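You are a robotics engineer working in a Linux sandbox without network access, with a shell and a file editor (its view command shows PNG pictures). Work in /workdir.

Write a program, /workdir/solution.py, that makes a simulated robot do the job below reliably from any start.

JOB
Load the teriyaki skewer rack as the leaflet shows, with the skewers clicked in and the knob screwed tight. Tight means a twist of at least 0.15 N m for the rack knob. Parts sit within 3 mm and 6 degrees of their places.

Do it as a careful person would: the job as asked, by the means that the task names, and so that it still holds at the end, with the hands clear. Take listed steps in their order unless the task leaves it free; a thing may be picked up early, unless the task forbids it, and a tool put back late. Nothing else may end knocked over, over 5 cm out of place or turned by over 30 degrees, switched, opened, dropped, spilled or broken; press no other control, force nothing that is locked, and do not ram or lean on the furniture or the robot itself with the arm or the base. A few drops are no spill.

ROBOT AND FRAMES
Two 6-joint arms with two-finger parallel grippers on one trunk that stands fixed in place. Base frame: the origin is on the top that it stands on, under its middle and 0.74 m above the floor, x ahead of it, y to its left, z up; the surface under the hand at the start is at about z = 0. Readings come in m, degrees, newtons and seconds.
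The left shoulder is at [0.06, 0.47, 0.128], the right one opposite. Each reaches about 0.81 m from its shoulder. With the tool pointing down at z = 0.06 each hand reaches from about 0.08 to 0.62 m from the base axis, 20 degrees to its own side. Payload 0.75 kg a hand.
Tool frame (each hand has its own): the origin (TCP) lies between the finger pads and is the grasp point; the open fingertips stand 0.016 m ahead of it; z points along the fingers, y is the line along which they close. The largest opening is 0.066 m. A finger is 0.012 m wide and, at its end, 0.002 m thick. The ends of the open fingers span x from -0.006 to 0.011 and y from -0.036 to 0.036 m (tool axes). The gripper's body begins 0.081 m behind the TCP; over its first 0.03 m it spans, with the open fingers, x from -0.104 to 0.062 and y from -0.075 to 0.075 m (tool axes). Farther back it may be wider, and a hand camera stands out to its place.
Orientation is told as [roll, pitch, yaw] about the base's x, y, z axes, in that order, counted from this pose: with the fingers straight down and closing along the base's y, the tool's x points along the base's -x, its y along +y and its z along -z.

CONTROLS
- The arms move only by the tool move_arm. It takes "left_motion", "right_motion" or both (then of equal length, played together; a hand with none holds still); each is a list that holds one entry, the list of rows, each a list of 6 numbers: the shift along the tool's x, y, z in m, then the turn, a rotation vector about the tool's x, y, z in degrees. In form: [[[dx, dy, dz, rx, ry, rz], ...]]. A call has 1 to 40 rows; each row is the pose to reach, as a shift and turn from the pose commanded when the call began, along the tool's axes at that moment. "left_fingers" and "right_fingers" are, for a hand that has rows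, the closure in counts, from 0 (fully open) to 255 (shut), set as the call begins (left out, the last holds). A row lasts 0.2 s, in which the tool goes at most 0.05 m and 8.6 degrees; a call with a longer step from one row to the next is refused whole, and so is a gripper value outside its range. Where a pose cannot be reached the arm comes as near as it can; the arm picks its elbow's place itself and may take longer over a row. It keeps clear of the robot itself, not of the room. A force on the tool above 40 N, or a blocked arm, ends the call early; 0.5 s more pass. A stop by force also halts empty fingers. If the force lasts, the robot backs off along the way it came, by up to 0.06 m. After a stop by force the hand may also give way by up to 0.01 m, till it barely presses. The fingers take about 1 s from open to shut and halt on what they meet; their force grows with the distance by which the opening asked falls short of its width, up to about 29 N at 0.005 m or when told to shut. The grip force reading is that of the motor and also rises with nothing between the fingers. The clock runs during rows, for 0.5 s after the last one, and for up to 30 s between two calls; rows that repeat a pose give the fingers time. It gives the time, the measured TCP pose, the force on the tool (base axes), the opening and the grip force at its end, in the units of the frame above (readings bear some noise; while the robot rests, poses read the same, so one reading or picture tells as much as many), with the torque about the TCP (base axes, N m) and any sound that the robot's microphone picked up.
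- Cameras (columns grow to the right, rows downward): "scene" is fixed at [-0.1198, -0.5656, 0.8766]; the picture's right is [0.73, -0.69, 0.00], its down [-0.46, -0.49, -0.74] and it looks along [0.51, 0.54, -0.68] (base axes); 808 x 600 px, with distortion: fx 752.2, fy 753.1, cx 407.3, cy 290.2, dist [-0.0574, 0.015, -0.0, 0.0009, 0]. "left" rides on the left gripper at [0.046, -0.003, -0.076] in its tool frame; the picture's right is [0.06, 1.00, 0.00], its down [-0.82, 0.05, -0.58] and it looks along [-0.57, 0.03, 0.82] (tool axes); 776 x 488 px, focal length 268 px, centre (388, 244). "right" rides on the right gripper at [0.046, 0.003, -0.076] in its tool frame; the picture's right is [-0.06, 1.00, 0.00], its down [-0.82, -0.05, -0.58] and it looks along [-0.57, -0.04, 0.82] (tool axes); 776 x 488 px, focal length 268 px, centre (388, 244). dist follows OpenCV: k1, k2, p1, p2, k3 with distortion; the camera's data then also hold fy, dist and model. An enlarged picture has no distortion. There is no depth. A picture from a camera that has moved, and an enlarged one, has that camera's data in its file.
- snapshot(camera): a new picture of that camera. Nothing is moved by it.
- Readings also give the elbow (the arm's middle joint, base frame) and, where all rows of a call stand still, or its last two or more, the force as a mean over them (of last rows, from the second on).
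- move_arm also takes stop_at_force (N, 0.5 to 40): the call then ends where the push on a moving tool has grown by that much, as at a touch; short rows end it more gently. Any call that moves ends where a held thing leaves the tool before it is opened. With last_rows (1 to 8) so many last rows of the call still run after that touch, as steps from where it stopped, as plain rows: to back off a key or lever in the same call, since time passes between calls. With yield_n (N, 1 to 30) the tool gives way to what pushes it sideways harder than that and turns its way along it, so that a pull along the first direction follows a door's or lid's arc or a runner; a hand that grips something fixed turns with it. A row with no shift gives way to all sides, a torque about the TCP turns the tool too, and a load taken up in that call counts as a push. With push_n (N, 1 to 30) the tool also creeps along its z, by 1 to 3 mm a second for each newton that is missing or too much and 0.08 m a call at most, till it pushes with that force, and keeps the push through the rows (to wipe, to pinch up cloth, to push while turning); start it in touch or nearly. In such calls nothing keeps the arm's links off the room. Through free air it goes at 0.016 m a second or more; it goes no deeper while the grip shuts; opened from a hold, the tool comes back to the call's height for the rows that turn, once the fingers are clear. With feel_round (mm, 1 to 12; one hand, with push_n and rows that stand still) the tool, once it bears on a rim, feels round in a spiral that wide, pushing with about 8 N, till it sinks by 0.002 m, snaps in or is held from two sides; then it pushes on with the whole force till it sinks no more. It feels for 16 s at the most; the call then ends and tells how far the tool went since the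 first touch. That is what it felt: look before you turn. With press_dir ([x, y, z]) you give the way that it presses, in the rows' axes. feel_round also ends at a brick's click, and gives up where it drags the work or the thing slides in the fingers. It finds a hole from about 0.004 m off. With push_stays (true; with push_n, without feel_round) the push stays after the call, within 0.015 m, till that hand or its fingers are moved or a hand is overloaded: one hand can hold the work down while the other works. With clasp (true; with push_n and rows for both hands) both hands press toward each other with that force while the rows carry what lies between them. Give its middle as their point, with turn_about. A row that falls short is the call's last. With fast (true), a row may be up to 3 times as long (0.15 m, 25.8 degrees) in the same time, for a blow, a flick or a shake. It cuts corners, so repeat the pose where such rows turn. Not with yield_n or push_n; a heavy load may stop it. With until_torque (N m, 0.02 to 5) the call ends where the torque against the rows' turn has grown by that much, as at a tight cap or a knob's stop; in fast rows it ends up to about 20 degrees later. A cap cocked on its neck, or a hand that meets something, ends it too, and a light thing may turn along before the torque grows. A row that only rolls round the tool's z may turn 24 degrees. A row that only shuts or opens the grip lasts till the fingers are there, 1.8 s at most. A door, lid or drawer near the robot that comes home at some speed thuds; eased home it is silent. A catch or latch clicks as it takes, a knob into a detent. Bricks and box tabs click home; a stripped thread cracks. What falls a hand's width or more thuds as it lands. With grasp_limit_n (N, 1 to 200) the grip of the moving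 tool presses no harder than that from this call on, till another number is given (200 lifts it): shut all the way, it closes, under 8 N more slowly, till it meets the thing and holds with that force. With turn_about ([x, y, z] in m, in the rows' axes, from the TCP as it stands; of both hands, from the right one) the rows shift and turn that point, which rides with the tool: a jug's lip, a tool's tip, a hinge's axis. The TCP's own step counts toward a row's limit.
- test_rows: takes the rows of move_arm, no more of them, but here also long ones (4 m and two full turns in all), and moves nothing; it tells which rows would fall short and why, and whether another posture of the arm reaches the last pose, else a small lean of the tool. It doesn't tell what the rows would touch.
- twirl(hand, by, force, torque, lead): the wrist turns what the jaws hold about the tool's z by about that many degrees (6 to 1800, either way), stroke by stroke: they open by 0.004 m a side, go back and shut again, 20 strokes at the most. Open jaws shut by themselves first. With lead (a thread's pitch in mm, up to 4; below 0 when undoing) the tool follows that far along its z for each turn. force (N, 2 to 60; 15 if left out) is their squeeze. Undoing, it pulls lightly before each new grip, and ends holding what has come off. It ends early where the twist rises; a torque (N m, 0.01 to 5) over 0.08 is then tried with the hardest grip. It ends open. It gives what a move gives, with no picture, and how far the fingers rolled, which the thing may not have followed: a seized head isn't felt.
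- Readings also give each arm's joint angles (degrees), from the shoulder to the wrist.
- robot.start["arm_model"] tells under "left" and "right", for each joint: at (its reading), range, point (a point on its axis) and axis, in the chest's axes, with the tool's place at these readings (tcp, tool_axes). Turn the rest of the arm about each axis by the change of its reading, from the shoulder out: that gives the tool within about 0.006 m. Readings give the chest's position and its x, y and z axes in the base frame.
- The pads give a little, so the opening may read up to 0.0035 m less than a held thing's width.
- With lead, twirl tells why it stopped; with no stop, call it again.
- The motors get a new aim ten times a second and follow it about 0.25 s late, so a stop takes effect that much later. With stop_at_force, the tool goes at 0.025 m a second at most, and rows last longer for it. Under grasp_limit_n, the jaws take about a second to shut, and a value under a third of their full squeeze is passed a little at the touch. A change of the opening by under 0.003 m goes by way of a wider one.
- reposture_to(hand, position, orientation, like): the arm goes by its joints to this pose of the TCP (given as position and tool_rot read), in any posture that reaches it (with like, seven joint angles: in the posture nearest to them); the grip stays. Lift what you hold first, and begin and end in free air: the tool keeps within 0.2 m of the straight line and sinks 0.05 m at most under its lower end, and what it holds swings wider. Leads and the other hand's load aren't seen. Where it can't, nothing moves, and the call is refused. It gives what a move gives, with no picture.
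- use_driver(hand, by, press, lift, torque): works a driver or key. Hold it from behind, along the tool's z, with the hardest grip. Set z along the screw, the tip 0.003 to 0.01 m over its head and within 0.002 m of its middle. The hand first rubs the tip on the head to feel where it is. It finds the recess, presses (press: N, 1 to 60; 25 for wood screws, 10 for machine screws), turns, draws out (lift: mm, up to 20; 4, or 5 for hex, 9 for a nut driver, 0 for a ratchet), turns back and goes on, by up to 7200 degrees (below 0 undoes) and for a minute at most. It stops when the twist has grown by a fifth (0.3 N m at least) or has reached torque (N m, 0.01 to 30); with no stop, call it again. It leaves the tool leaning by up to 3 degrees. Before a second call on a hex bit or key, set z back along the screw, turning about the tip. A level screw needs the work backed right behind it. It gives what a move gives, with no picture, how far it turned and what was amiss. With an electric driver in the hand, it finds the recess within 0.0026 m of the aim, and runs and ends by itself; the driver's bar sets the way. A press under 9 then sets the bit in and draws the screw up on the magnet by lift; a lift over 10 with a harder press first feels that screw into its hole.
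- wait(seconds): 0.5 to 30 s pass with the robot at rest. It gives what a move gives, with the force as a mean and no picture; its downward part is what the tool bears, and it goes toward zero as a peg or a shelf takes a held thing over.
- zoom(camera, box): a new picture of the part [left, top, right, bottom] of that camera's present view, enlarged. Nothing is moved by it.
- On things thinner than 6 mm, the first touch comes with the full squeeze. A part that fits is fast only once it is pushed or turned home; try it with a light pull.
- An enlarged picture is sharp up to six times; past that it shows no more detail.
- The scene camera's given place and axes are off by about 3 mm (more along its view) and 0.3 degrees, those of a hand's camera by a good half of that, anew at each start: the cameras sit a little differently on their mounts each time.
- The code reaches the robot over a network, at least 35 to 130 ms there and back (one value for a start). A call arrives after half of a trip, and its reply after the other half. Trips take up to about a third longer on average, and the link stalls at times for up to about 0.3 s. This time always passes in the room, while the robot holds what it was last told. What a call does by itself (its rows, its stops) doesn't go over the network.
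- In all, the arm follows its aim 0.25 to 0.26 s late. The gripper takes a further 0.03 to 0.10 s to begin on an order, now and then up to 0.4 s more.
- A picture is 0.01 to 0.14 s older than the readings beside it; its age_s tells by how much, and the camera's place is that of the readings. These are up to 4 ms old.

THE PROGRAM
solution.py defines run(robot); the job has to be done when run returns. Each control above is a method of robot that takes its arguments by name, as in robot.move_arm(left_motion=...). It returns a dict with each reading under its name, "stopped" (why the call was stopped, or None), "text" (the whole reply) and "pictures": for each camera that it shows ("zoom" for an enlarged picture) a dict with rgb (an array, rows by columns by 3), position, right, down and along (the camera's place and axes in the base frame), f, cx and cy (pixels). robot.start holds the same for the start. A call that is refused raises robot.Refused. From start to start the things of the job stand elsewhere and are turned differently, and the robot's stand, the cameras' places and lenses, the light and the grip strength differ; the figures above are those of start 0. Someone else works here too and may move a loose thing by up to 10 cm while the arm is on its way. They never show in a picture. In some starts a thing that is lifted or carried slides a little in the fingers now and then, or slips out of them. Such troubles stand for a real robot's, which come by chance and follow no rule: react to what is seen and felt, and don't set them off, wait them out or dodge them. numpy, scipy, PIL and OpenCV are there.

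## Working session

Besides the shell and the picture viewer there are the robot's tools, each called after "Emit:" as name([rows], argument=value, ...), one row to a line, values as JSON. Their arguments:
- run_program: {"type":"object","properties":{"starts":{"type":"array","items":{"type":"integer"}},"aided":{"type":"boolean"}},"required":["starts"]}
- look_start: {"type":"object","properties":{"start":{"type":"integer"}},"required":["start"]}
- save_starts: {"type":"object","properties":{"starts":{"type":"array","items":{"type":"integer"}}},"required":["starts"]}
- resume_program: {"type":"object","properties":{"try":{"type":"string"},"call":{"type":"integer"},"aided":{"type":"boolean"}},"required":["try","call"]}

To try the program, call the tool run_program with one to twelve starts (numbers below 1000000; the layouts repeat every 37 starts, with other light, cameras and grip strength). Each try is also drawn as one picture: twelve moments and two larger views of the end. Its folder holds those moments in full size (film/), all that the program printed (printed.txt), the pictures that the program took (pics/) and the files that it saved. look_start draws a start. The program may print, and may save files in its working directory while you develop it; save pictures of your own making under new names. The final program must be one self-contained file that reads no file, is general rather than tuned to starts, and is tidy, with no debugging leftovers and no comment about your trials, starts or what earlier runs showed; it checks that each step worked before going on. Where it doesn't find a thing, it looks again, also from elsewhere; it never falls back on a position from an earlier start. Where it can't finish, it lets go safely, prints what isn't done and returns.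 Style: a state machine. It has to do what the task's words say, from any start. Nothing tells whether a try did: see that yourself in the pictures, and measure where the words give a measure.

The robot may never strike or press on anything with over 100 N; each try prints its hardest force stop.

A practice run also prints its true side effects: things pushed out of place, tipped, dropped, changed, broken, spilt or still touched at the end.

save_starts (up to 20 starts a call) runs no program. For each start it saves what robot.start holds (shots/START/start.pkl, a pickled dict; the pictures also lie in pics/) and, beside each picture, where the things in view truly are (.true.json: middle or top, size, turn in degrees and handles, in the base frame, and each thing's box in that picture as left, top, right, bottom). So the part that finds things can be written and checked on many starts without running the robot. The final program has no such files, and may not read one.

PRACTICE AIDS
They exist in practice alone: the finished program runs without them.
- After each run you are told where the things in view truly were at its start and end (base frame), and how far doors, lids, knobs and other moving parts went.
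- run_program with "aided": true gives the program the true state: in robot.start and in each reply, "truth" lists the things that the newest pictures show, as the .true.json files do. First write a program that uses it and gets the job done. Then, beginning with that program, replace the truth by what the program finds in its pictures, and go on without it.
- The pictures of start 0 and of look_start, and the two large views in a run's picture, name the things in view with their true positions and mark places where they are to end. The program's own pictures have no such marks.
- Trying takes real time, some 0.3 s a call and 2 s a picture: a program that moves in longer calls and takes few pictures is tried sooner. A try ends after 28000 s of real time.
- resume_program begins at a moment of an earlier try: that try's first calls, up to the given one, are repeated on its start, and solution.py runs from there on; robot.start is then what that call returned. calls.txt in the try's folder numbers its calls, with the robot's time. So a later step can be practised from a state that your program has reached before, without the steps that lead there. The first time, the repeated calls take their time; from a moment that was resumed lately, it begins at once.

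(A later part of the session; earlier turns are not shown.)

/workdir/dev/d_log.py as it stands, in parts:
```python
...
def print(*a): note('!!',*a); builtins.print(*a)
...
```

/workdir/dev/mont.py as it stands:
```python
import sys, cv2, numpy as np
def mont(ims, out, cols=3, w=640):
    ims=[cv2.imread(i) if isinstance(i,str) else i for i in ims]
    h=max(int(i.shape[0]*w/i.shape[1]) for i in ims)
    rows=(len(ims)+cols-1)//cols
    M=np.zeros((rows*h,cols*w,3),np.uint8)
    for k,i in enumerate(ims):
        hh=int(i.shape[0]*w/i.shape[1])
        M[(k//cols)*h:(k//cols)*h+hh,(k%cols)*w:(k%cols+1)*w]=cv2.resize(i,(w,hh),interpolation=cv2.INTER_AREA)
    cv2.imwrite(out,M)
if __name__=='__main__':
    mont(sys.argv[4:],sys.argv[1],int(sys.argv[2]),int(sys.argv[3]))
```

Emit:
run_program(starts=[36,5000,5003,5006,5009,5012,5015,5018,5022,5024,5026,5034])

```text
start 36: the program ran to its end; ended at 1839 s after 1348 calls; force stops 0; side effects: none; picture: runs/045_start36/film.png
truly, at the start (base frame, m): skewer rack middle [0.361, 0.145, 0.094], turned -90.0 degrees; chicken chunk middle [0.246, 0.505, 0.02], turned 83.0 degrees; chicken chunk middle [0.237, 0.433, 0.02], turned 130.0 degrees; chicken chunk middle [0.228, 0.362, 0.02], turned 177.0 degrees; mushroom cap middle [0.259, -0.021, 0.021], turned 121.0 degrees; mushroom cap middle [0.259, -0.093, 0.021], turned 168.0 degrees; mushroom cap middle [0.259, -0.165, 0.021], turned -145.0 degrees; chicken chunk middle [0.317, 0.496, 0.02], turned 145.0 degrees; chicken chunk middle [0.308, 0.424, 0.02], turned -168.0 degrees; chicken chunk middle [0.299, 0.353, 0.02], turned -121.0 degrees; pineapple chunk middle [0.33, -0.021, 0.018], turned -177.0 degrees; pineapple chunk middle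 [0.33, -0.094, 0.018], turned -130.0 degrees; pineapple chunk middle [0.331, -0.167, 0.018], turned -83.0 degrees; broccoli crown middle [0.404, -0.021, 0.029], turned -146.0 degrees; broccoli crown middle [0.403, -0.093, 0.029], turned -99.0 degrees; broccoli crown middle [0.402, -0.165, 0.029], turned -52.0 degrees
truly, at the end (base frame, m): skewer rack middle [0.361, 0.145, 0.094], turned -90.0 degrees; chicken chunk middle [0.303, 0.146, 0.042], turned 24.0 degrees; chicken chunk middle [0.39, 0.095, 0.042], turned 90.0 degrees; chicken chunk middle [0.39, 0.196, 0.042], turned 150.0 degrees; mushroom cap middle [0.389, 0.096, 0.065], turned 146.0 degrees; mushroom cap middle [0.303, 0.146, 0.065], turned -175.0 degrees; mushroom cap middle [0.391, 0.195, 0.065], turned -138.0 degrees; chicken chunk middle [0.303, 0.145, 0.088], turned 86.0 degrees; chicken chunk middle [0.391, 0.095, 0.088], turned 151.0 degrees; chicken chunk middle [0.392, 0.195, 0.088], turned -160.0 degrees; pineapple chunk middle [0.389, 0.094, 0.108], turned -164.0 degrees; pineapple chunk middle [0.303, 0.143, 0.108], turned -119.0 degrees; pineapple chunk middle [0.392, 0.194, 0.108], turned -63.0 degrees; broccoli crown middle [0.389, 0.097, 0.135], turned -141.0 degrees; broccoli crown middle [0.302, 0.146, 0.135], turned -94.0 degrees; broccoli crown middle [0.391, 0.196, 0.135], turned -22.0 degrees
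The knob is down and tightened with 0.32 N m.

start 5000: the program ran to its end; ended at 2246 s after 1592 calls; force stops 0; side effects: none; picture: runs/045_start5000/film.png
truly, at the start (base frame, m): skewer rack middle [0.371, 0.135, 0.094], turned -93.0 degrees; chicken chunk middle [0.223, 0.486, 0.02], turned 90.0 degrees; chicken chunk middle [0.223, 0.414, 0.02], turned 137.0 degrees; chicken chunk middle [0.224, 0.342, 0.02], turned -176.0 degrees; mushroom cap middle [0.275, -0.035, 0.021], turned 123.0 degrees; mushroom cap middle [0.277, -0.107, 0.021], turned 170.0 degrees; mushroom cap middle [0.28, -0.179, 0.021], turned -143.0 degrees; chicken chunk middle [0.295, 0.486, 0.02], turned 152.0 degrees; chicken chunk middle [0.295, 0.414, 0.02], turned -161.0 degrees; chicken chunk middle [0.296, 0.342, 0.02], turned -114.0 degrees; pineapple chunk middle [0.345, -0.033, 0.018], turned -175.0 degrees; pineapple chunk middle [0.348, -0.106, 0.018], turned -128.0 degrees; pineapple chunk middle [0.352, -0.178, 0.018], turned -81.0 degrees; broccoli crown middle [0.419, -0.03, 0.029], turned -144.0 degrees; broccoli crown middle [0.421, -0.102, 0.029], turned -97.0 degrees; skewer brace middle [0.446, 0.465, 0.007], turned -31.0 degrees
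truly, at the end (base frame, m): skewer rack middle [0.371, 0.135, 0.094], turned -93.0 degrees; chicken chunk middle [0.398, 0.084, 0.042], turned 174.0 degrees; chicken chunk middle [0.314, 0.139, 0.042], turned -139.0 degrees; chicken chunk middle [0.313, 0.139, 0.088], turned 164.0 degrees; mushroom cap middle [0.396, 0.084, 0.065], turned 148.0 degrees; mushroom cap middle [0.313, 0.139, 0.065], turned -173.0 degrees; mushroom cap middle [0.403, 0.185, 0.065], turned -132.0 degrees; chicken chunk middle [0.405, 0.184, 0.042], turned 81.0 degrees; chicken chunk middle [0.397, 0.085, 0.088], turned 165.0 degrees; chicken chunk middle [0.404, 0.185, 0.088], turned -149.0 degrees; pineapple chunk middle [0.395, 0.082, 0.108], turned 166.0 degrees; pineapple chunk middle [0.312, 0.138, 0.108], turned -118.0 degrees; pineapple chunk middle [0.403, 0.184, 0.108], turned -60.0 degrees; broccoli crown middle [0.399, 0.085, 0.135], turned -137.0 degrees; broccoli crown middle [0.313, 0.139, 0.135], turned -105.0 degrees; broccoli crown middle [0.403, 0.183, 0.135], turned -22.0 degrees
approach: the broccoli cannot be measured
The knob is down and tightened with 0.29 N m.

start 5003: the program ran to its end; ended at 2934 s after 1969 calls; force stops 0; side effects: none; picture: runs/045_start5003/film.png
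truly, at the start (base frame, m): skewer rack middle [0.389, 0.14, 0.094], turned -94.0 degrees; chicken chunk middle [0.226, 0.492, 0.02], turned 83.0 degrees; chicken chunk middle [0.217, 0.421, 0.02], turned 130.0 degrees; chicken chunk middle [0.208, 0.349, 0.02], turned 177.0 degrees; mushroom cap middle [0.225, -0.036, 0.021], turned 122.0 degrees; mushroom cap middle [0.227, -0.108, 0.021], turned 169.0 degrees; mushroom cap middle [0.228, -0.18, 0.021], turned -144.0 degrees; chicken chunk middle [0.297, 0.483, 0.02], turned 145.0 degrees; chicken chunk middle [0.288, 0.412, 0.02], turned -168.0 degrees; chicken chunk middle [0.28, 0.34, 0.02], turned -121.0 degrees; pineapple chunk middle [0.296, -0.035, 0.018], turned -176.0 degrees; pineapple chunk middle [0.297, -0.108, 0.018], turned -129.0 degrees; pineapple chunk middle [0.3, -0.181, 0.018], turned -82.0 degrees; broccoli crown middle [0.37, -0.033, 0.029], turned -145.0 degrees; broccoli crown middle [0.37, -0.105, 0.029], turned -98.0 degrees; broccoli crown middle [0.371, -0.178, 0.029], turned -51.0 degrees
truly, at the end (base frame, m): skewer rack middle [0.389, 0.14, 0.094], turned -94.0 degrees; chicken chunk middle [0.414, 0.088, 0.042], turned -68.0 degrees; chicken chunk middle [0.421, 0.188, 0.088], turned -148.0 degrees; chicken chunk middle [0.332, 0.144, 0.042], turned 168.0 degrees; mushroom cap middle [0.415, 0.087, 0.065], turned 147.0 degrees; mushroom cap middle [0.421, 0.189, 0.065], turned 44.0 degrees; mushroom cap middle [0.33, 0.145, 0.065], turned -122.0 degrees; chicken chunk middle [0.414, 0.087, 0.088], turned 94.0 degrees; chicken chunk middle [0.421, 0.188, 0.042], turned 141.0 degrees; chicken chunk middle [0.33, 0.145, 0.088], turned -142.0 degrees; pineapple chunk middle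 [0.412, 0.088, 0.108], turned -160.0 degrees; pineapple chunk middle [0.33, 0.143, 0.108], turned -111.0 degrees; pineapple chunk middle [0.423, 0.188, 0.108], turned 13.0 degrees; broccoli crown middle [0.415, 0.09, 0.135], turned -161.0 degrees; broccoli crown middle [0.33, 0.145, 0.135], turned -83.0 degrees; broccoli crown middle [0.421, 0.19, 0.135], turned -35.0 degrees
thread: the chicken has slid in the fingers
thread: stopped in row 1 (left hand): the held thing left the tool; the commanded pose is now the measured one
The knob is down and tightened with 0.27 N m.

start 5006: the program ran to its end; ended at 1971 s after 1438 calls; force stops 0; side effects: none; picture: runs/045_start5006/film.png
truly, at the start (base frame, m): skewer rack middle [0.361, 0.145, 0.094], turned -90.0 degrees; chicken chunk middle [0.224, 0.477, 0.02], turned 72.0 degrees; chicken chunk middle [0.201, 0.408, 0.02], turned 119.0 degrees; chicken chunk middle [0.179, 0.34, 0.02], turned 166.0 degrees; mushroom cap middle [0.267, -0.025, 0.021], turned 126.0 degrees; mushroom cap middle [0.273, -0.096, 0.021], turned 173.0 degrees; mushroom cap middle [0.279, -0.168, 0.021], turned -140.0 degrees; chicken chunk middle [0.292, 0.454, 0.02], turned 134.0 degrees; chicken chunk middle [0.27, 0.386, 0.02], turned -179.0 degrees; chicken chunk middle [0.247, 0.317, 0.02], turned -132.0 degrees; pineapple chunk middle [0.337, -0.019, 0.018], turned -172.0 degrees; pineapple chunk middle [0.344, -0.092, 0.018], turned -125.0 degrees; pineapple chunk middle [0.351, -0.164, 0.018], turned -78.0 degrees; broccoli crown middle [0.411, -0.012, 0.029], turned -141.0 degrees; broccoli crown middle [0.416, -0.084, 0.029], turned -94.0 degrees; broccoli crown middle [0.422, -0.156,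 0.029], turned -47.0 degrees
truly, at the end (base frame, m): skewer rack middle [0.361, 0.145, 0.094], turned -90.0 degrees; chicken chunk middle [0.391, 0.093, 0.088], turned 46.0 degrees; chicken chunk middle [0.391, 0.095, 0.042], turned -47.0 degrees; chicken chunk middle [0.304, 0.146, 0.042], turned 128.0 degrees; mushroom cap middle [0.389, 0.093, 0.065], turned 145.0 degrees; mushroom cap middle [0.303, 0.143, 0.065], turned -170.0 degrees; mushroom cap middle [0.39, 0.196, 0.065], turned -136.0 degrees; chicken chunk middle [0.304, 0.146, 0.088], turned 86.0 degrees; chicken chunk middle [0.39, 0.196, 0.042], turned 134.0 degrees; chicken chunk middle [0.391, 0.195, 0.088], turned -159.0 degrees; pineapple chunk middle [0.389, 0.095, 0.108], turned 175.0 degrees; pineapple chunk middle [0.304, 0.143, 0.108], turned -116.0 degrees; pineapple chunk middle [0.392, 0.194, 0.108], turned -59.0 degrees; broccoli crown middle [0.39, 0.095, 0.135], turned -138.0 degrees; broccoli crown middle [0.302, 0.146, 0.135], turned -88.0 degrees; broccoli crown middle [0.391, 0.194, 0.135], turned -22.0 degrees
The knob is down and tightened with 0.30 N m.

start 5009: the program ran to its end; ended at 2314 s after 1736 calls; force stops 0; side effects: none; picture: runs/045_start5009/film.png
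truly, at the start (base frame, m): skewer rack middle [0.361, 0.089, 0.094], turned -91.0 degrees; chicken chunk middle [0.171, 0.39, 0.02], turned 89.0 degrees; chicken chunk middle [0.17, 0.318, 0.02], turned 136.0 degrees; chicken chunk middle [0.169, 0.246, 0.02], turned -177.0 degrees; mushroom cap middle [0.23, -0.084, 0.021], turned 122.0 degrees; mushroom cap middle [0.231, -0.156, 0.021], turned 169.0 degrees; mushroom cap middle [0.232, -0.228, 0.021], turned -144.0 degrees; chicken chunk middle [0.243, 0.389, 0.02], turned 151.0 degrees; chicken chunk middle [0.242, 0.317, 0.02], turned -162.0 degrees; chicken chunk middle [0.241, 0.245, 0.02], turned -115.0 degrees; pineapple chunk middle [0.3, -0.083, 0.018], turned -176.0 degrees; pineapple chunk middle [0.302, -0.157, 0.018], turned -129.0 degrees; pineapple chunk middle [0.304, -0.229, 0.018], turned -82.0 degrees; broccoli crown middle [0.374, -0.082, 0.029], turned -145.0 degrees; broccoli crown middle [0.375, -0.154, 0.029], turned -98.0 degrees; broccoli crown middle [0.375, -0.226, 0.029], turned -51.0 degrees
truly, at the end (base frame, m): skewer rack middle [0.361, 0.089, 0.094], turned -91.0 degrees; chicken chunk middle [0.393, 0.14, 0.088], turned 55.0 degrees; chicken chunk middle [0.389, 0.04, 0.042], turned 129.0 degrees; chicken chunk middle [0.303, 0.092, 0.088], turned -170.0 degrees; mushroom cap middle [0.389, 0.038, 0.065], turned 142.0 degrees; mushroom cap middle [0.302, 0.09, 0.065], turned -177.0 degrees; mushroom cap middle [0.392, 0.14, 0.065], turned -129.0 degrees; chicken chunk middle [0.303, 0.09, 0.042], turned 124.0 degrees; chicken chunk middle [0.392, 0.14, 0.042], turned 157.0 degrees; chicken chunk middle [0.388, 0.04, 0.088], turned -120.0 degrees; pineapple chunk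 middle [0.389, 0.04, 0.108], turned 125.0 degrees; pineapple chunk middle [0.303, 0.091, 0.108], turned -100.0 degrees; pineapple chunk middle [0.392, 0.138, 0.108], turned -60.0 degrees; broccoli crown middle [0.389, 0.037, 0.135], turned 170.0 degrees; broccoli crown middle [0.302, 0.092, 0.135], turned -51.0 degrees; broccoli crown middle [0.39, 0.14, 0.135], turned -21.0 degrees
The knob is down and tightened with 0.35 N m.

start 5012: the program ran to its end; ended at 1799 s after 1339 calls; force stops 0; side effects: none; picture: runs/045_start5012/film.png
truly, at the start (base frame, m): skewer rack middle [0.377, 0.14, 0.094], turned -93.0 degrees; chicken chunk middle [0.225, 0.468, 0.02], turned 103.0 degrees; chicken chunk middle [0.241, 0.398, 0.02], turned 150.0 degrees; chicken chunk middle [0.257, 0.328, 0.02], turned -163.0 degrees; mushroom cap middle [0.256, -0.033, 0.021], turned 123.0 degrees; mushroom cap middle [0.259, -0.105, 0.021], turned 170.0 degrees; mushroom cap middle [0.261, -0.177, 0.021], turned -143.0 degrees; chicken chunk middle [0.295, 0.484, 0.02], turned 165.0 degrees; chicken chunk middle [0.311, 0.414, 0.02], turned -148.0 degrees; chicken chunk middle [0.327, 0.344, 0.02], turned -101.0 degrees; pineapple chunk middle [0.327, -0.031, 0.018], turned -175.0 degrees; pineapple chunk middle [0.329, -0.104, 0.018], turned -128.0 degrees; pineapple chunk middle [0.333, -0.177, 0.018], turned -81.0 degrees; broccoli crown middle [0.401, -0.029, 0.029], turned -144.0 degrees; broccoli crown middle [0.402, -0.101, 0.029], turned -97.0 degrees; broccoli crown middle [0.404, -0.173, 0.029], turned -50.0 degrees
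truly, at the end (base frame, m): skewer rack middle [0.376, 0.14, 0.094], turned -94.0 degrees; chicken chunk middle [0.403, 0.088, 0.042], turned -48.0 degrees; chicken chunk middle [0.317, 0.144, 0.042], turned 130.0 degrees; chicken chunk middle [0.4, 0.089, 0.088], turned -180.0 degrees; mushroom cap middle [0.402, 0.089, 0.065], turned 147.0 degrees; mushroom cap middle [0.317, 0.145, 0.065], turned -170.0 degrees; mushroom cap middle [0.407, 0.189, 0.065], turned -136.0 degrees; chicken chunk middle [0.407, 0.19, 0.042], turned 105.0 degrees; chicken chunk middle [0.317, 0.145, 0.088], turned 169.0 degrees; chicken chunk middle [0.407, 0.189, 0.088], turned -147.0 degrees; pineapple chunk middle [0.4, 0.087, 0.108], turned -161.0 degrees; pineapple chunk middle [0.316, 0.143, 0.108], turned -114.0 degrees; pineapple chunk middle [0.408, 0.189, 0.108], turned -59.0 degrees; broccoli crown middle [0.402, 0.091, 0.135], turned -137.0 degrees; broccoli crown middle [0.316, 0.144, 0.135], turned -90.0 degrees; broccoli crown middle [0.408, 0.189, 0.135], turned -20.0 degrees
The knob is down and tightened with 0.32 N m.

start 5015: the program ran to its end; ended at 1990 s after 1495 calls; force stops 0; side effects: none; picture: runs/045_start5015/film.png
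truly, at the start (base frame, m): skewer rack middle [0.359, 0.133, 0.094], turned -90.0 degrees; chicken chunk middle [0.26, 0.446, 0.02], turned 88.0 degrees; chicken chunk middle [0.257, 0.374, 0.02], turned 135.0 degrees; chicken chunk middle [0.254, 0.302, 0.02], turned -178.0 degrees; mushroom cap middle [0.213, -0.022, 0.021], turned 122.0 degrees; mushroom cap middle [0.214, -0.094, 0.021], turned 169.0 degrees; mushroom cap middle [0.216, -0.166, 0.021], turned -144.0 degrees; chicken chunk middle [0.332, 0.443, 0.02], turned 150.0 degrees; chicken chunk middle [0.329, 0.371, 0.02], turned -163.0 degrees; chicken chunk middle [0.326, 0.299, 0.02], turned -116.0 degrees; pineapple chunk middle [0.283, -0.021, 0.018], turned -176.0 degrees; pineapple chunk middle [0.285, -0.094, 0.018], turned -129.0 degrees; pineapple chunk middle [0.288, -0.166, 0.018], turned -82.0 degrees; broccoli crown middle [0.357, -0.018, 0.029], turned -145.0 degrees; broccoli crown middle [0.358, -0.09, 0.029], turned -98.0 degrees; broccoli crown middle [0.36, -0.163, 0.029], turned -51.0 degrees
truly, at the end (base frame, m): skewer rack middle [0.359, 0.133, 0.094], turned -89.0 degrees; chicken chunk middle [0.389, 0.084, 0.042], turned 46.0 degrees; chicken chunk middle [0.302, 0.133, 0.042], turned 113.0 degrees; chicken chunk middle [0.388, 0.183, 0.042], turned 155.0 degrees; mushroom cap middle [0.39, 0.083, 0.065], turned 143.0 degrees; mushroom cap middle [0.301, 0.133, 0.065], turned -169.0 degrees; mushroom cap middle [0.387, 0.184, 0.065], turned -137.0 degrees; chicken chunk middle [0.389, 0.083, 0.088], turned 108.0 degrees; chicken chunk middle [0.302, 0.134, 0.088], turned 165.0 degrees; chicken chunk middle [0.388, 0.182, 0.088], turned -151.0 degrees; pineapple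 chunk middle [0.387, 0.083, 0.108], turned -162.0 degrees; pineapple chunk middle [0.301, 0.131, 0.108], turned -115.0 degrees; pineapple chunk middle [0.388, 0.181, 0.108], turned -81.0 degrees; broccoli crown middle [0.387, 0.085, 0.135], turned -112.0 degrees; broccoli crown middle [0.301, 0.132, 0.135], turned -89.0 degrees; broccoli crown middle [0.387, 0.183, 0.135], turned 3.0 degrees
The knob is down and tightened with 0.31 N m.

start 5018: the program ran to its end; ended at 1900 s after 1453 calls; force stops 0; side effects: none; picture: runs/045_start5018/film.png
truly, at the start (base frame, m): skewer rack middle [0.385, 0.143, 0.094], turned -89.0 degrees; chicken chunk middle [0.219, 0.462, 0.02], turned 78.0 degrees; chicken chunk middle [0.204, 0.391, 0.02], turned 125.0 degrees; chicken chunk middle [0.189, 0.321, 0.02], turned 172.0 degrees; mushroom cap middle [0.223, -0.023, 0.021], turned 125.0 degrees; mushroom cap middle [0.228, -0.095, 0.021], turned 172.0 degrees; mushroom cap middle [0.234, -0.167, 0.021], turned -141.0 degrees; chicken chunk middle [0.289, 0.447, 0.02], turned 140.0 degrees; chicken chunk middle [0.274, 0.377, 0.02], turned -173.0 degrees; chicken chunk middle [0.26, 0.306, 0.02], turned -126.0 degrees; pineapple chunk middle [0.294, -0.018, 0.018], turned -173.0 degrees; pineapple chunk middle [0.299, -0.091, 0.018], turned -126.0 degrees; pineapple chunk middle [0.306, -0.163, 0.018], turned -79.0 degrees; broccoli crown middle [0.367, -0.012, 0.029], turned -142.0 degrees; broccoli crown middle [0.372, -0.084, 0.029], turned -95.0 degrees; broccoli crown middle [0.377, -0.156, 0.029], turned -48.0 degrees
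truly, at the end (base frame, m): skewer rack middle [0.385, 0.143, 0.094], turned -89.0 degrees; chicken chunk middle [0.415, 0.095, 0.042], turned 175.0 degrees; chicken chunk middle [0.328, 0.142, 0.042], turned -50.0 degrees; chicken chunk middle [0.414, 0.194, 0.042], turned 158.0 degrees; mushroom cap middle [0.414, 0.092, 0.065], turned 145.0 degrees; mushroom cap middle [0.327, 0.143, 0.065], turned -161.0 degrees; mushroom cap middle [0.413, 0.194, 0.065], turned -135.0 degrees; chicken chunk middle [0.415, 0.095, 0.088], turned 97.0 degrees; chicken chunk middle [0.326, 0.143, 0.088], turned 160.0 degrees; chicken chunk middle [0.414, 0.194, 0.088], turned -149.0 degrees; pineapple chunk middle [0.414, 0.094, 0.108], turned -159.0 degrees; pineapple chunk middle [0.326, 0.141, 0.108], turned -135.0 degrees; pineapple chunk middle [0.414, 0.194, 0.108], turned -73.0 degrees; broccoli crown middle [0.328, 0.142, 0.135], turned -171.0 degrees; broccoli crown middle [0.414, 0.093, 0.135], turned -37.0 degrees; broccoli crown middle [0.414, 0.194, 0.135], turned -89.0 degrees
inspect: the fingers have missed the broccoli
The knob is down and tightened with 0.32 N m.

start 5022: the program ran to its end; ended at 2099 s after 1539 calls; force stops 0; side effects: none; picture: runs/045_start5022/film.png
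truly, at the start (base frame, m): skewer rack middle [0.361, 0.145, 0.094], turned -90.0 degrees; chicken chunk middle [0.254, 0.489, 0.02], turned 59.0 degrees; chicken chunk middle [0.217, 0.428, 0.02], turned 106.0 degrees; chicken chunk middle [0.18, 0.366, 0.02], turned 153.0 degrees; mushroom cap middle [0.123, -0.017, 0.021], turned 120.0 degrees; mushroom cap middle [0.122, -0.089, 0.021], turned 167.0 degrees; mushroom cap middle [0.121, -0.161, 0.021], turned -146.0 degrees; chicken chunk middle [0.316, 0.452, 0.02], turned 121.0 degrees; chicken chunk middle [0.279, 0.39, 0.02], turned 168.0 degrees; chicken chunk middle [0.242, 0.329, 0.02], turned -145.0 degrees; pineapple chunk middle [0.194, -0.018, 0.018], turned -178.0 degrees; pineapple chunk middle [0.193, -0.092, 0.018], turned -131.0 degrees; pineapple chunk middle [0.193, -0.164, 0.018], turned -84.0 degrees; broccoli crown middle [0.268, -0.019, 0.029], turned -147.0 degrees; broccoli crown middle [0.266, -0.091, 0.029], turned -100.0 degrees; broccoli crown middle [0.265, -0.163, 0.029], turned -53.0 degrees
truly, at the end (base frame, m): skewer rack middle [0.361, 0.145, 0.094], turned -90.0 degrees; chicken chunk middle [0.39, 0.193, 0.042], turned -15.0 degrees; chicken chunk middle [0.301, 0.145, 0.042], turned -166.0 degrees; chicken chunk middle [0.389, 0.093, 0.042], turned -4.0 degrees; mushroom cap middle [0.389, 0.094, 0.065], turned 153.0 degrees; mushroom cap middle [0.388, 0.194, 0.065], turned -125.0 degrees; mushroom cap middle [0.303, 0.144, 0.065], turned -113.0 degrees; chicken chunk middle [0.388, 0.195, 0.088], turned 60.0 degrees; chicken chunk middle [0.39, 0.095, 0.088], turned 132.0 degrees; chicken chunk middle [0.302, 0.144, 0.088], turned -93.0 degrees; pineapple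 chunk middle [0.388, 0.093, 0.108], turned -176.0 degrees; pineapple chunk middle [0.302, 0.142, 0.108], turned -134.0 degrees; pineapple chunk middle [0.389, 0.193, 0.108], turned -93.0 degrees; broccoli crown middle [0.39, 0.096, 0.135], turned 177.0 degrees; broccoli crown middle [0.301, 0.145, 0.135], turned -81.0 degrees; broccoli crown middle [0.389, 0.195, 0.135], turned -17.0 degrees
thread: the piece sticks on the tip
The knob is down and tightened with 0.28 N m.

start 5024: the program ran to its end; ended at 1881 s after 1435 calls; force stops 1, the hardest at 54 N; side effects: none; picture: runs/045_start5024/film.png
truly, at the start (base frame, m): skewer rack middle [0.361, 0.145, 0.094], turned -90.0 degrees; chicken chunk middle [0.192, 0.458, 0.02], turned 119.0 degrees; chicken chunk middle [0.227, 0.395, 0.02], turned 166.0 degrees; chicken chunk middle [0.262, 0.332, 0.02], turned -147.0 degrees; mushroom cap middle [0.24, -0.011, 0.021], turned 117.0 degrees; mushroom cap middle [0.235, -0.083, 0.021], turned 164.0 degrees; mushroom cap middle [0.229, -0.154, 0.021], turned -149.0 degrees; chicken chunk middle [0.255, 0.493, 0.02], turned -179.0 degrees; chicken chunk middle [0.29, 0.43, 0.02], turned -132.0 degrees; chicken chunk middle [0.325, 0.366, 0.02], turned -85.0 degrees; pineapple chunk middle [0.31, -0.016, 0.018], turned 179.0 degrees; pineapple chunk middle [0.305, -0.09, 0.018], turned -134.0 degrees; pineapple chunk middle [0.301, -0.162, 0.018], turned -87.0 degrees; broccoli crown middle [0.384, -0.022, 0.029], turned -150.0 degrees; broccoli crown middle [0.378, -0.093, 0.029], turned -103.0 degrees; broccoli crown middle [0.372, -0.165, 0.029], turned -56.0 degrees
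truly, at the end (base frame, m): skewer rack middle [0.361, 0.145, 0.094], turned -90.0 degrees; chicken chunk middle [0.389, 0.195, 0.088], turned 75.0 degrees; chicken chunk middle [0.391, 0.094, 0.042], turned 132.0 degrees; chicken chunk middle [0.389, 0.094, 0.088], turned -159.0 degrees; mushroom cap middle [0.391, 0.094, 0.065], turned 143.0 degrees; mushroom cap middle [0.303, 0.144, 0.065], turned -177.0 degrees; mushroom cap middle [0.389, 0.194, 0.065], turned -139.0 degrees; chicken chunk middle [0.302, 0.145, 0.042], turned 129.0 degrees; chicken chunk middle [0.389, 0.194, 0.042], turned 171.0 degrees; chicken chunk middle [0.303, 0.143, 0.088], turned -119.0 degrees; pineapple chunk middle [0.387, 0.095, 0.108], turned -166.0 degrees; pineapple chunk middle [0.302, 0.144, 0.108], turned -121.0 degrees; pineapple chunk middle [0.39, 0.193, 0.108], turned -81.0 degrees; broccoli crown middle [0.39, 0.095, 0.135], turned -143.0 degrees; broccoli crown middle [0.302, 0.145, 0.135], turned -94.0 degrees; broccoli crown middle [0.389, 0.195, 0.135], turned -25.0 degrees
pick: stopped in row 6 (left hand): the force on the tool passed its limit at 54 N (the readings are from after the stop); the commanded pose is now the measured one
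The knob is down and tightened with 0.32 N m.

start 5026: the program ran to its end; ended at 2064 s after 1553 calls; force stops 0; side effects: none; picture: runs/045_start5026/film.png
truly, at the start (base frame, m): skewer rack middle [0.371, 0.14, 0.094], turned -90.0 degrees; chicken chunk middle [0.224, 0.479, 0.02], turned 76.0 degrees; chicken chunk middle [0.207, 0.41, 0.02], turned 123.0 degrees; chicken chunk middle [0.189, 0.34, 0.02], turned 170.0 degrees; mushroom cap middle [0.23, -0.027, 0.021], turned 123.0 degrees; mushroom cap middle [0.232, -0.099, 0.021], turned 170.0 degrees; mushroom cap middle [0.235, -0.171, 0.021], turned -143.0 degrees; chicken chunk middle [0.294, 0.462, 0.02], turned 138.0 degrees; chicken chunk middle [0.276, 0.392, 0.02], turned -175.0 degrees; chicken chunk middle [0.258, 0.322, 0.02], turned -128.0 degrees; pineapple chunk middle [0.3, -0.025, 0.018], turned -175.0 degrees; pineapple chunk middle [0.303, -0.098, 0.018], turned -128.0 degrees; pineapple chunk middle [0.307, -0.17, 0.018], turned -81.0 degrees; broccoli crown middle [0.374, -0.022, 0.029], turned -144.0 degrees; broccoli crown middle [0.376, -0.094, 0.029], turned -97.0 degrees; broccoli crown middle [0.378, -0.166, 0.029], turned -50.0 degrees
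truly, at the end (base frame, m): skewer rack middle [0.371, 0.14, 0.094], turned -90.0 degrees; chicken chunk middle [0.313, 0.141, 0.088], turned 33.0 degrees; chicken chunk middle [0.4, 0.089, 0.042], turned -68.0 degrees; chicken chunk middle [0.314, 0.14, 0.042], turned 129.0 degrees; mushroom cap middle [0.401, 0.091, 0.065], turned 141.0 degrees; mushroom cap middle [0.314, 0.141, 0.065], turned -157.0 degrees; mushroom cap middle [0.401, 0.191, 0.065], turned -135.0 degrees; chicken chunk middle [0.401, 0.09, 0.088], turned 91.0 degrees; chicken chunk middle [0.401, 0.19, 0.042], turned 137.0 degrees; chicken chunk middle [0.401, 0.191, 0.088], turned -156.0 degrees; pineapple chunk middle [0.313, 0.14, 0.108], turned 172.0 degrees; pineapple chunk middle [0.401, 0.088, 0.108], turned -89.0 degrees; pineapple chunk middle [0.401, 0.189, 0.108], turned -57.0 degrees; broccoli crown middle [0.402, 0.09, 0.135], turned -163.0 degrees; broccoli crown middle [0.314, 0.14, 0.135], turned -110.0 degrees; broccoli crown middle [0.399, 0.191, 0.135], turned -20.0 degrees
pick: stopped in row 10 (left hand): the held thing left the tool; the commanded pose is now the measured one
approach: the chicken cannot be measured
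The knob is down and tightened with 0.31 N m.

start 5034: the program ran to its end; ended at 1887 s after 1371 calls; force stops 0; side effects: none; picture: runs/045_start5034/film.png
truly, at the start (base frame, m): skewer rack middle [0.36, 0.144, 0.094], turned -92.0 degrees; chicken chunk middle [0.25, 0.475, 0.02], turned 92.0 degrees; chicken chunk middle [0.252, 0.403, 0.02], turned 139.0 degrees; chicken chunk middle [0.255, 0.331, 0.02], turned -174.0 degrees; mushroom cap middle [0.239, -0.02, 0.021], turned 119.0 degrees; mushroom cap middle [0.236, -0.092, 0.021], turned 166.0 degrees; mushroom cap middle [0.233, -0.164, 0.021], turned -147.0 degrees; chicken chunk middle [0.321, 0.478, 0.02], turned 154.0 degrees; chicken chunk middle [0.324, 0.406, 0.02], turned -159.0 degrees; chicken chunk middle [0.327, 0.334, 0.02], turned -112.0 degrees; pineapple chunk middle [0.309, -0.023, 0.018], turned -179.0 degrees; pineapple chunk middle [0.307, -0.096, 0.018], turned -132.0 degrees; pineapple chunk middle [0.305, -0.168, 0.018], turned -85.0 degrees; broccoli crown middle [0.383, -0.025, 0.029], turned -148.0 degrees; broccoli crown middle [0.38, -0.097, 0.029], turned -101.0 degrees; broccoli crown middle [0.377, -0.169, 0.029], turned -54.0 degrees
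truly, at the end (base frame, m): skewer rack middle [0.36, 0.144, 0.094], turned -92.0 degrees; chicken chunk middle [0.387, 0.094, 0.042], turned 43.0 degrees; chicken chunk middle [0.303, 0.145, 0.042], turned 126.0 degrees; chicken chunk middle [0.39, 0.194, 0.042], turned 148.0 degrees; mushroom cap middle [0.388, 0.092, 0.065], turned 141.0 degrees; mushroom cap middle [0.302, 0.147, 0.065], turned -176.0 degrees; mushroom cap middle [0.39, 0.194, 0.065], turned -136.0 degrees; chicken chunk middle [0.388, 0.093, 0.088], turned 105.0 degrees; chicken chunk middle [0.301, 0.147, 0.088], turned 162.0 degrees; chicken chunk middle [0.391, 0.195, 0.088], turned -149.0 degrees; pineapple chunk middle [0.385, 0.094, 0.108], turned -165.0 degrees; pineapple chunk middle [0.302, 0.145, 0.108], turned -118.0 degrees; pineapple chunk middle [0.391, 0.192, 0.108], turned -56.0 degrees; broccoli crown middle [0.387, 0.094, 0.135], turned -147.0 degrees; broccoli crown middle [0.301, 0.148, 0.135], turned -94.0 degrees; broccoli crown middle [0.39, 0.194, 0.135], turned -23.0 degrees
pick: stopped in row 10 (left hand): the held thing left the tool; the commanded pose is now the measured one
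The knob is down and tightened with 0.32 N m.
```

```bash
cd /workdir; md5sum solution.py; wc -l solution.py; cd dev; cat t53.py; python t53.py 045; ls /workdir/runs | tail -20
```

```text
685238a772a9af3ba3c99e24c0b354c4  solution.py
1843 solution.py
import cv2,glob,os,sys,json,numpy as np
from mont import mont
run=sys.argv[1];A=[];B=[]
for r in sorted(glob.glob(f'/workdir/runs/{run}_*')):
    P=sorted(glob.glob(r+'/pics/*.png'),key=lambda s:int(os.path.basename(s).split('_')[0]))
    im=cv2.imread(P[-1]);cv2.putText(im,r.split('start')[1],(10,40),0,1.3,(0,255,0),3);A.append(im)
    f=cv2.imread(sorted(glob.glob(r+'/film/*.png'))[-1]);h,w=f.shape[:2]
    im=cv2.resize(f[int(h*.27):int(h*.66),int(w*.38):int(w*.67)],None,fx=2,fy=2,interpolation=cv2.INTER_CUBIC);cv2.putText(im,r.split('start')[1],(10,40),0,1.3,(0,255,0),3);B.append(im)
mont(A,'/workdir/pics/m1.png',4,320);mont(B,'/workdir/pics/m2.png',4,340)
044_start1017
044_start1031
044_start1046
044_start1052
044_start1054
044_start1066
044_start1103
044_start121
045_start36
045_start5000
045_start5003
045_start5006
045_start5009
045_start5012
045_start5015
045_start5018
045_start5022
045_start5024
045_start5026
045_start5034
```

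View /workdir/pics/m1.png

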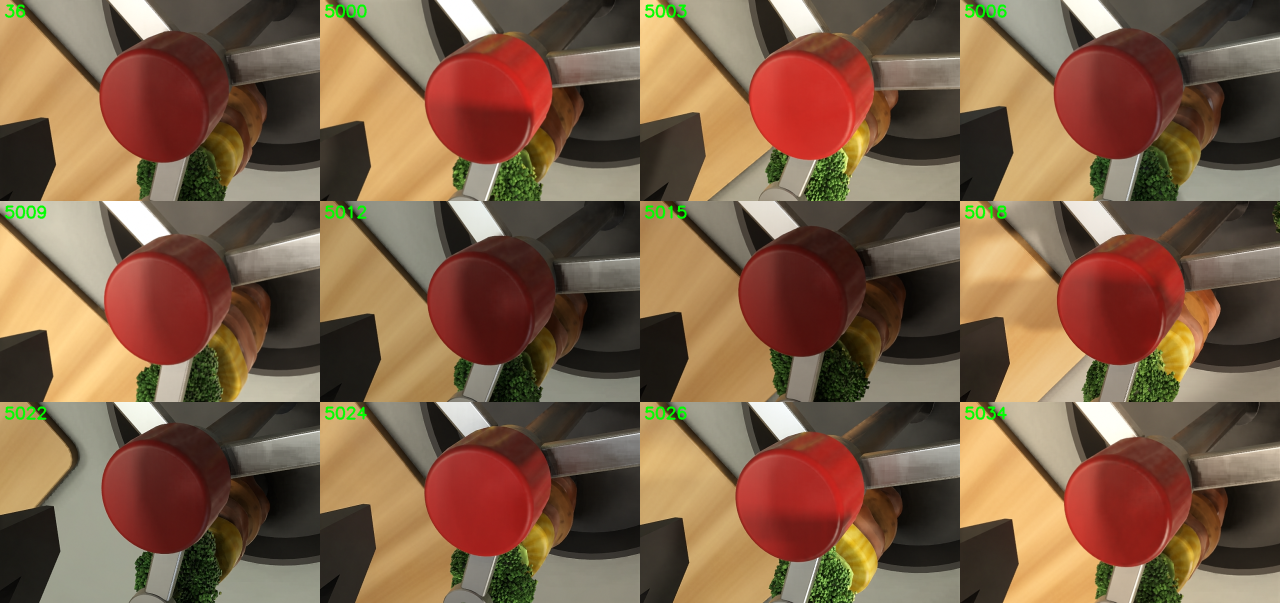

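View /workdir/pics/m2.png

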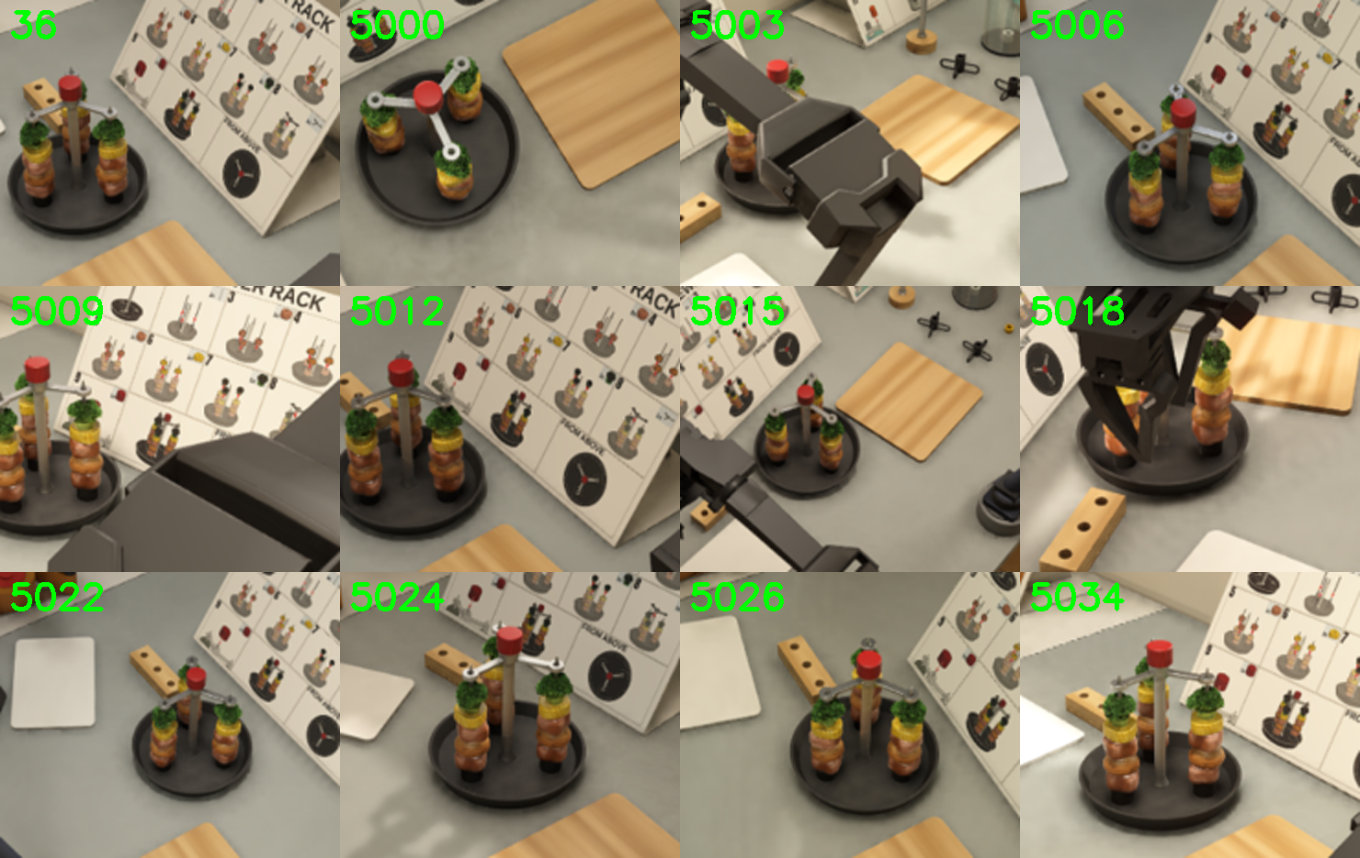

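```bash
cd /workdir/runs/045_start5024; ls; cat printed.txt | head -60; grep -n -i "force" calls.txt | head -30; wc -l calls.txt
```

```text
calls.txt
film
film.png
pics
printed.txt
solution.py
pick: stopped in row 6 (left hand): the force on the tool passed its limit at 54 N (the readings are from after the stop); the commanded pose is now the measured one
The knob is down and tightened with 0.32 N m.
1435 calls.txt
```

```bash
cd /workdir/runs/045_start5024; head -5 calls.txt; grep -n -i "stop" calls.txt | head -20; ls pics | wc -l; ls ../045_start5003/film; python -c "
import cv2
for s in (5003,5018):
    im=cv2.imread(f'/workdir/runs/045_start{s}/film.png');print(im.shape)
"
```

```text
1 1.0 s move_arm
2 3.0 s move_arm
3 4.5 s move_arm
4 6.5 s move_arm
5 6.5 s snapshot
432
00_0s.png
01_75s.png
02_137s.png
03_270s.png
04_522s.png
05_714s.png
06_988s.png
07_1220s.png
08_1664s.png
09_2272s.png
10_2524s.png
11_2934s.png
(1000, 1280, 3)
(1000, 1280, 3)
```

View /workdir/runs/045_start5003/film.png

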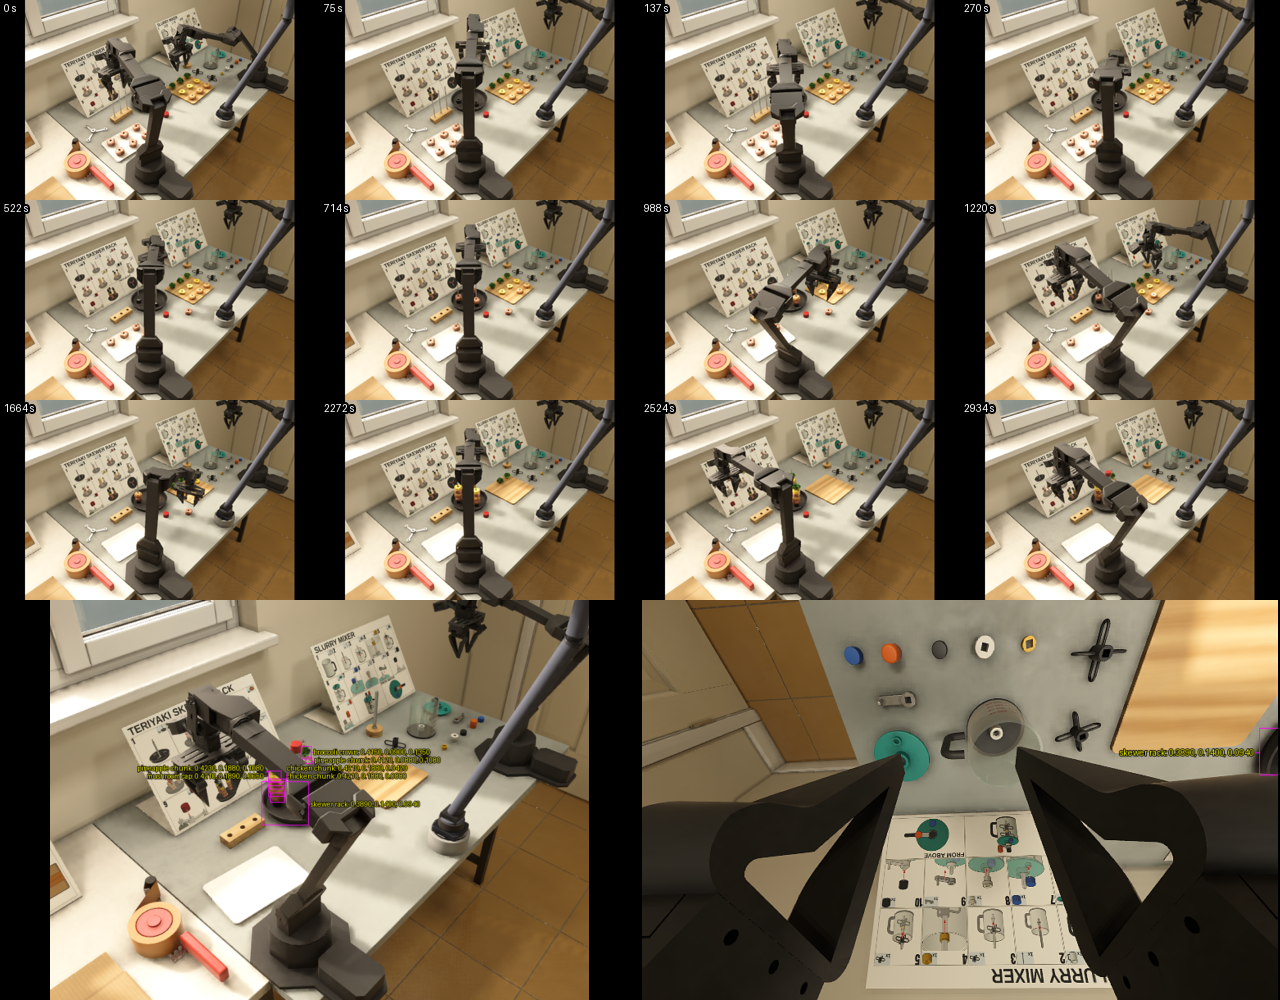

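View /workdir/runs/045_start5018/film.png

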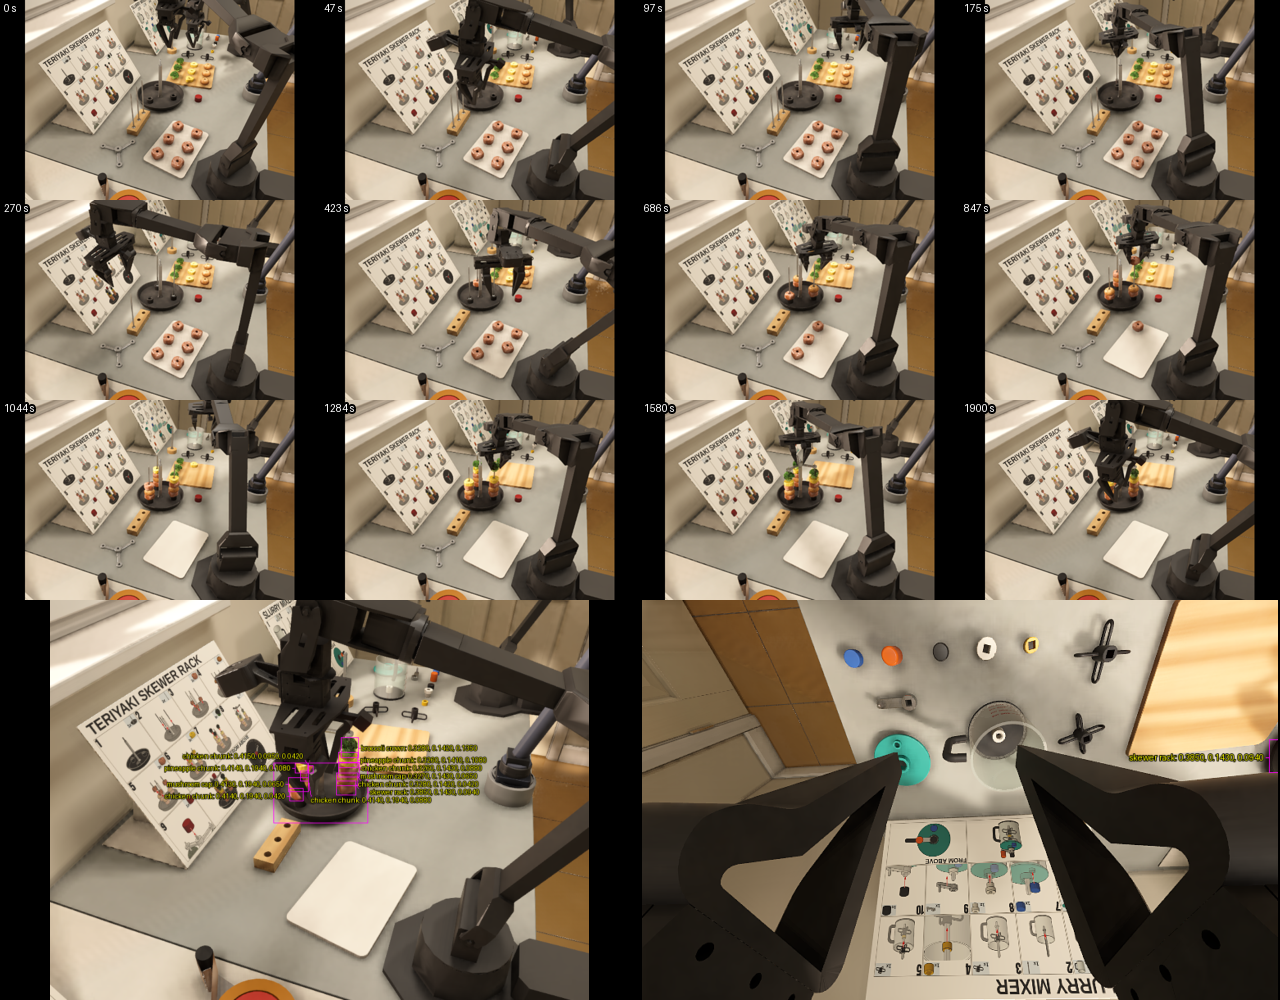

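```bash
cd /workdir/dev; cat > t60.py <<'E'
import cv2,glob,os,sys
from mont import mont
A=[]
for s in (5003,5018):
    P=sorted(glob.glob(f'/workdir/runs/045_start{s}/pics/*.png'),key=lambda s:int(os.path.basename(s).split('_')[0]))
    for p in P[-16:]:
        im=cv2.imread(p);cv2.putText(im,f'{s} '+os.path.basename(p)[:-4],(10,40),0,1.3,(0,255,0),3);A.append(im)
mont(A,'/workdir/pics/m1.png',6,260)
E
python t60.py; cd /workdir/runs/045_start5024; awk '{print $4}' calls.txt | sort | uniq -c; awk 'NF>4' calls.txt | head; grep -n "\"pick\"\|def pick\|def state_pick\|pick" /workdir/solution.py | head -30
```

```text
   1062 move_arm
     24 snapshot
     91 test_rows
     69 wait
    189 zoom
522:    surround: tuple = ()    # more of them, which show only before it is picked up
1565:        return self.pick
1567:    def pick(self):
```

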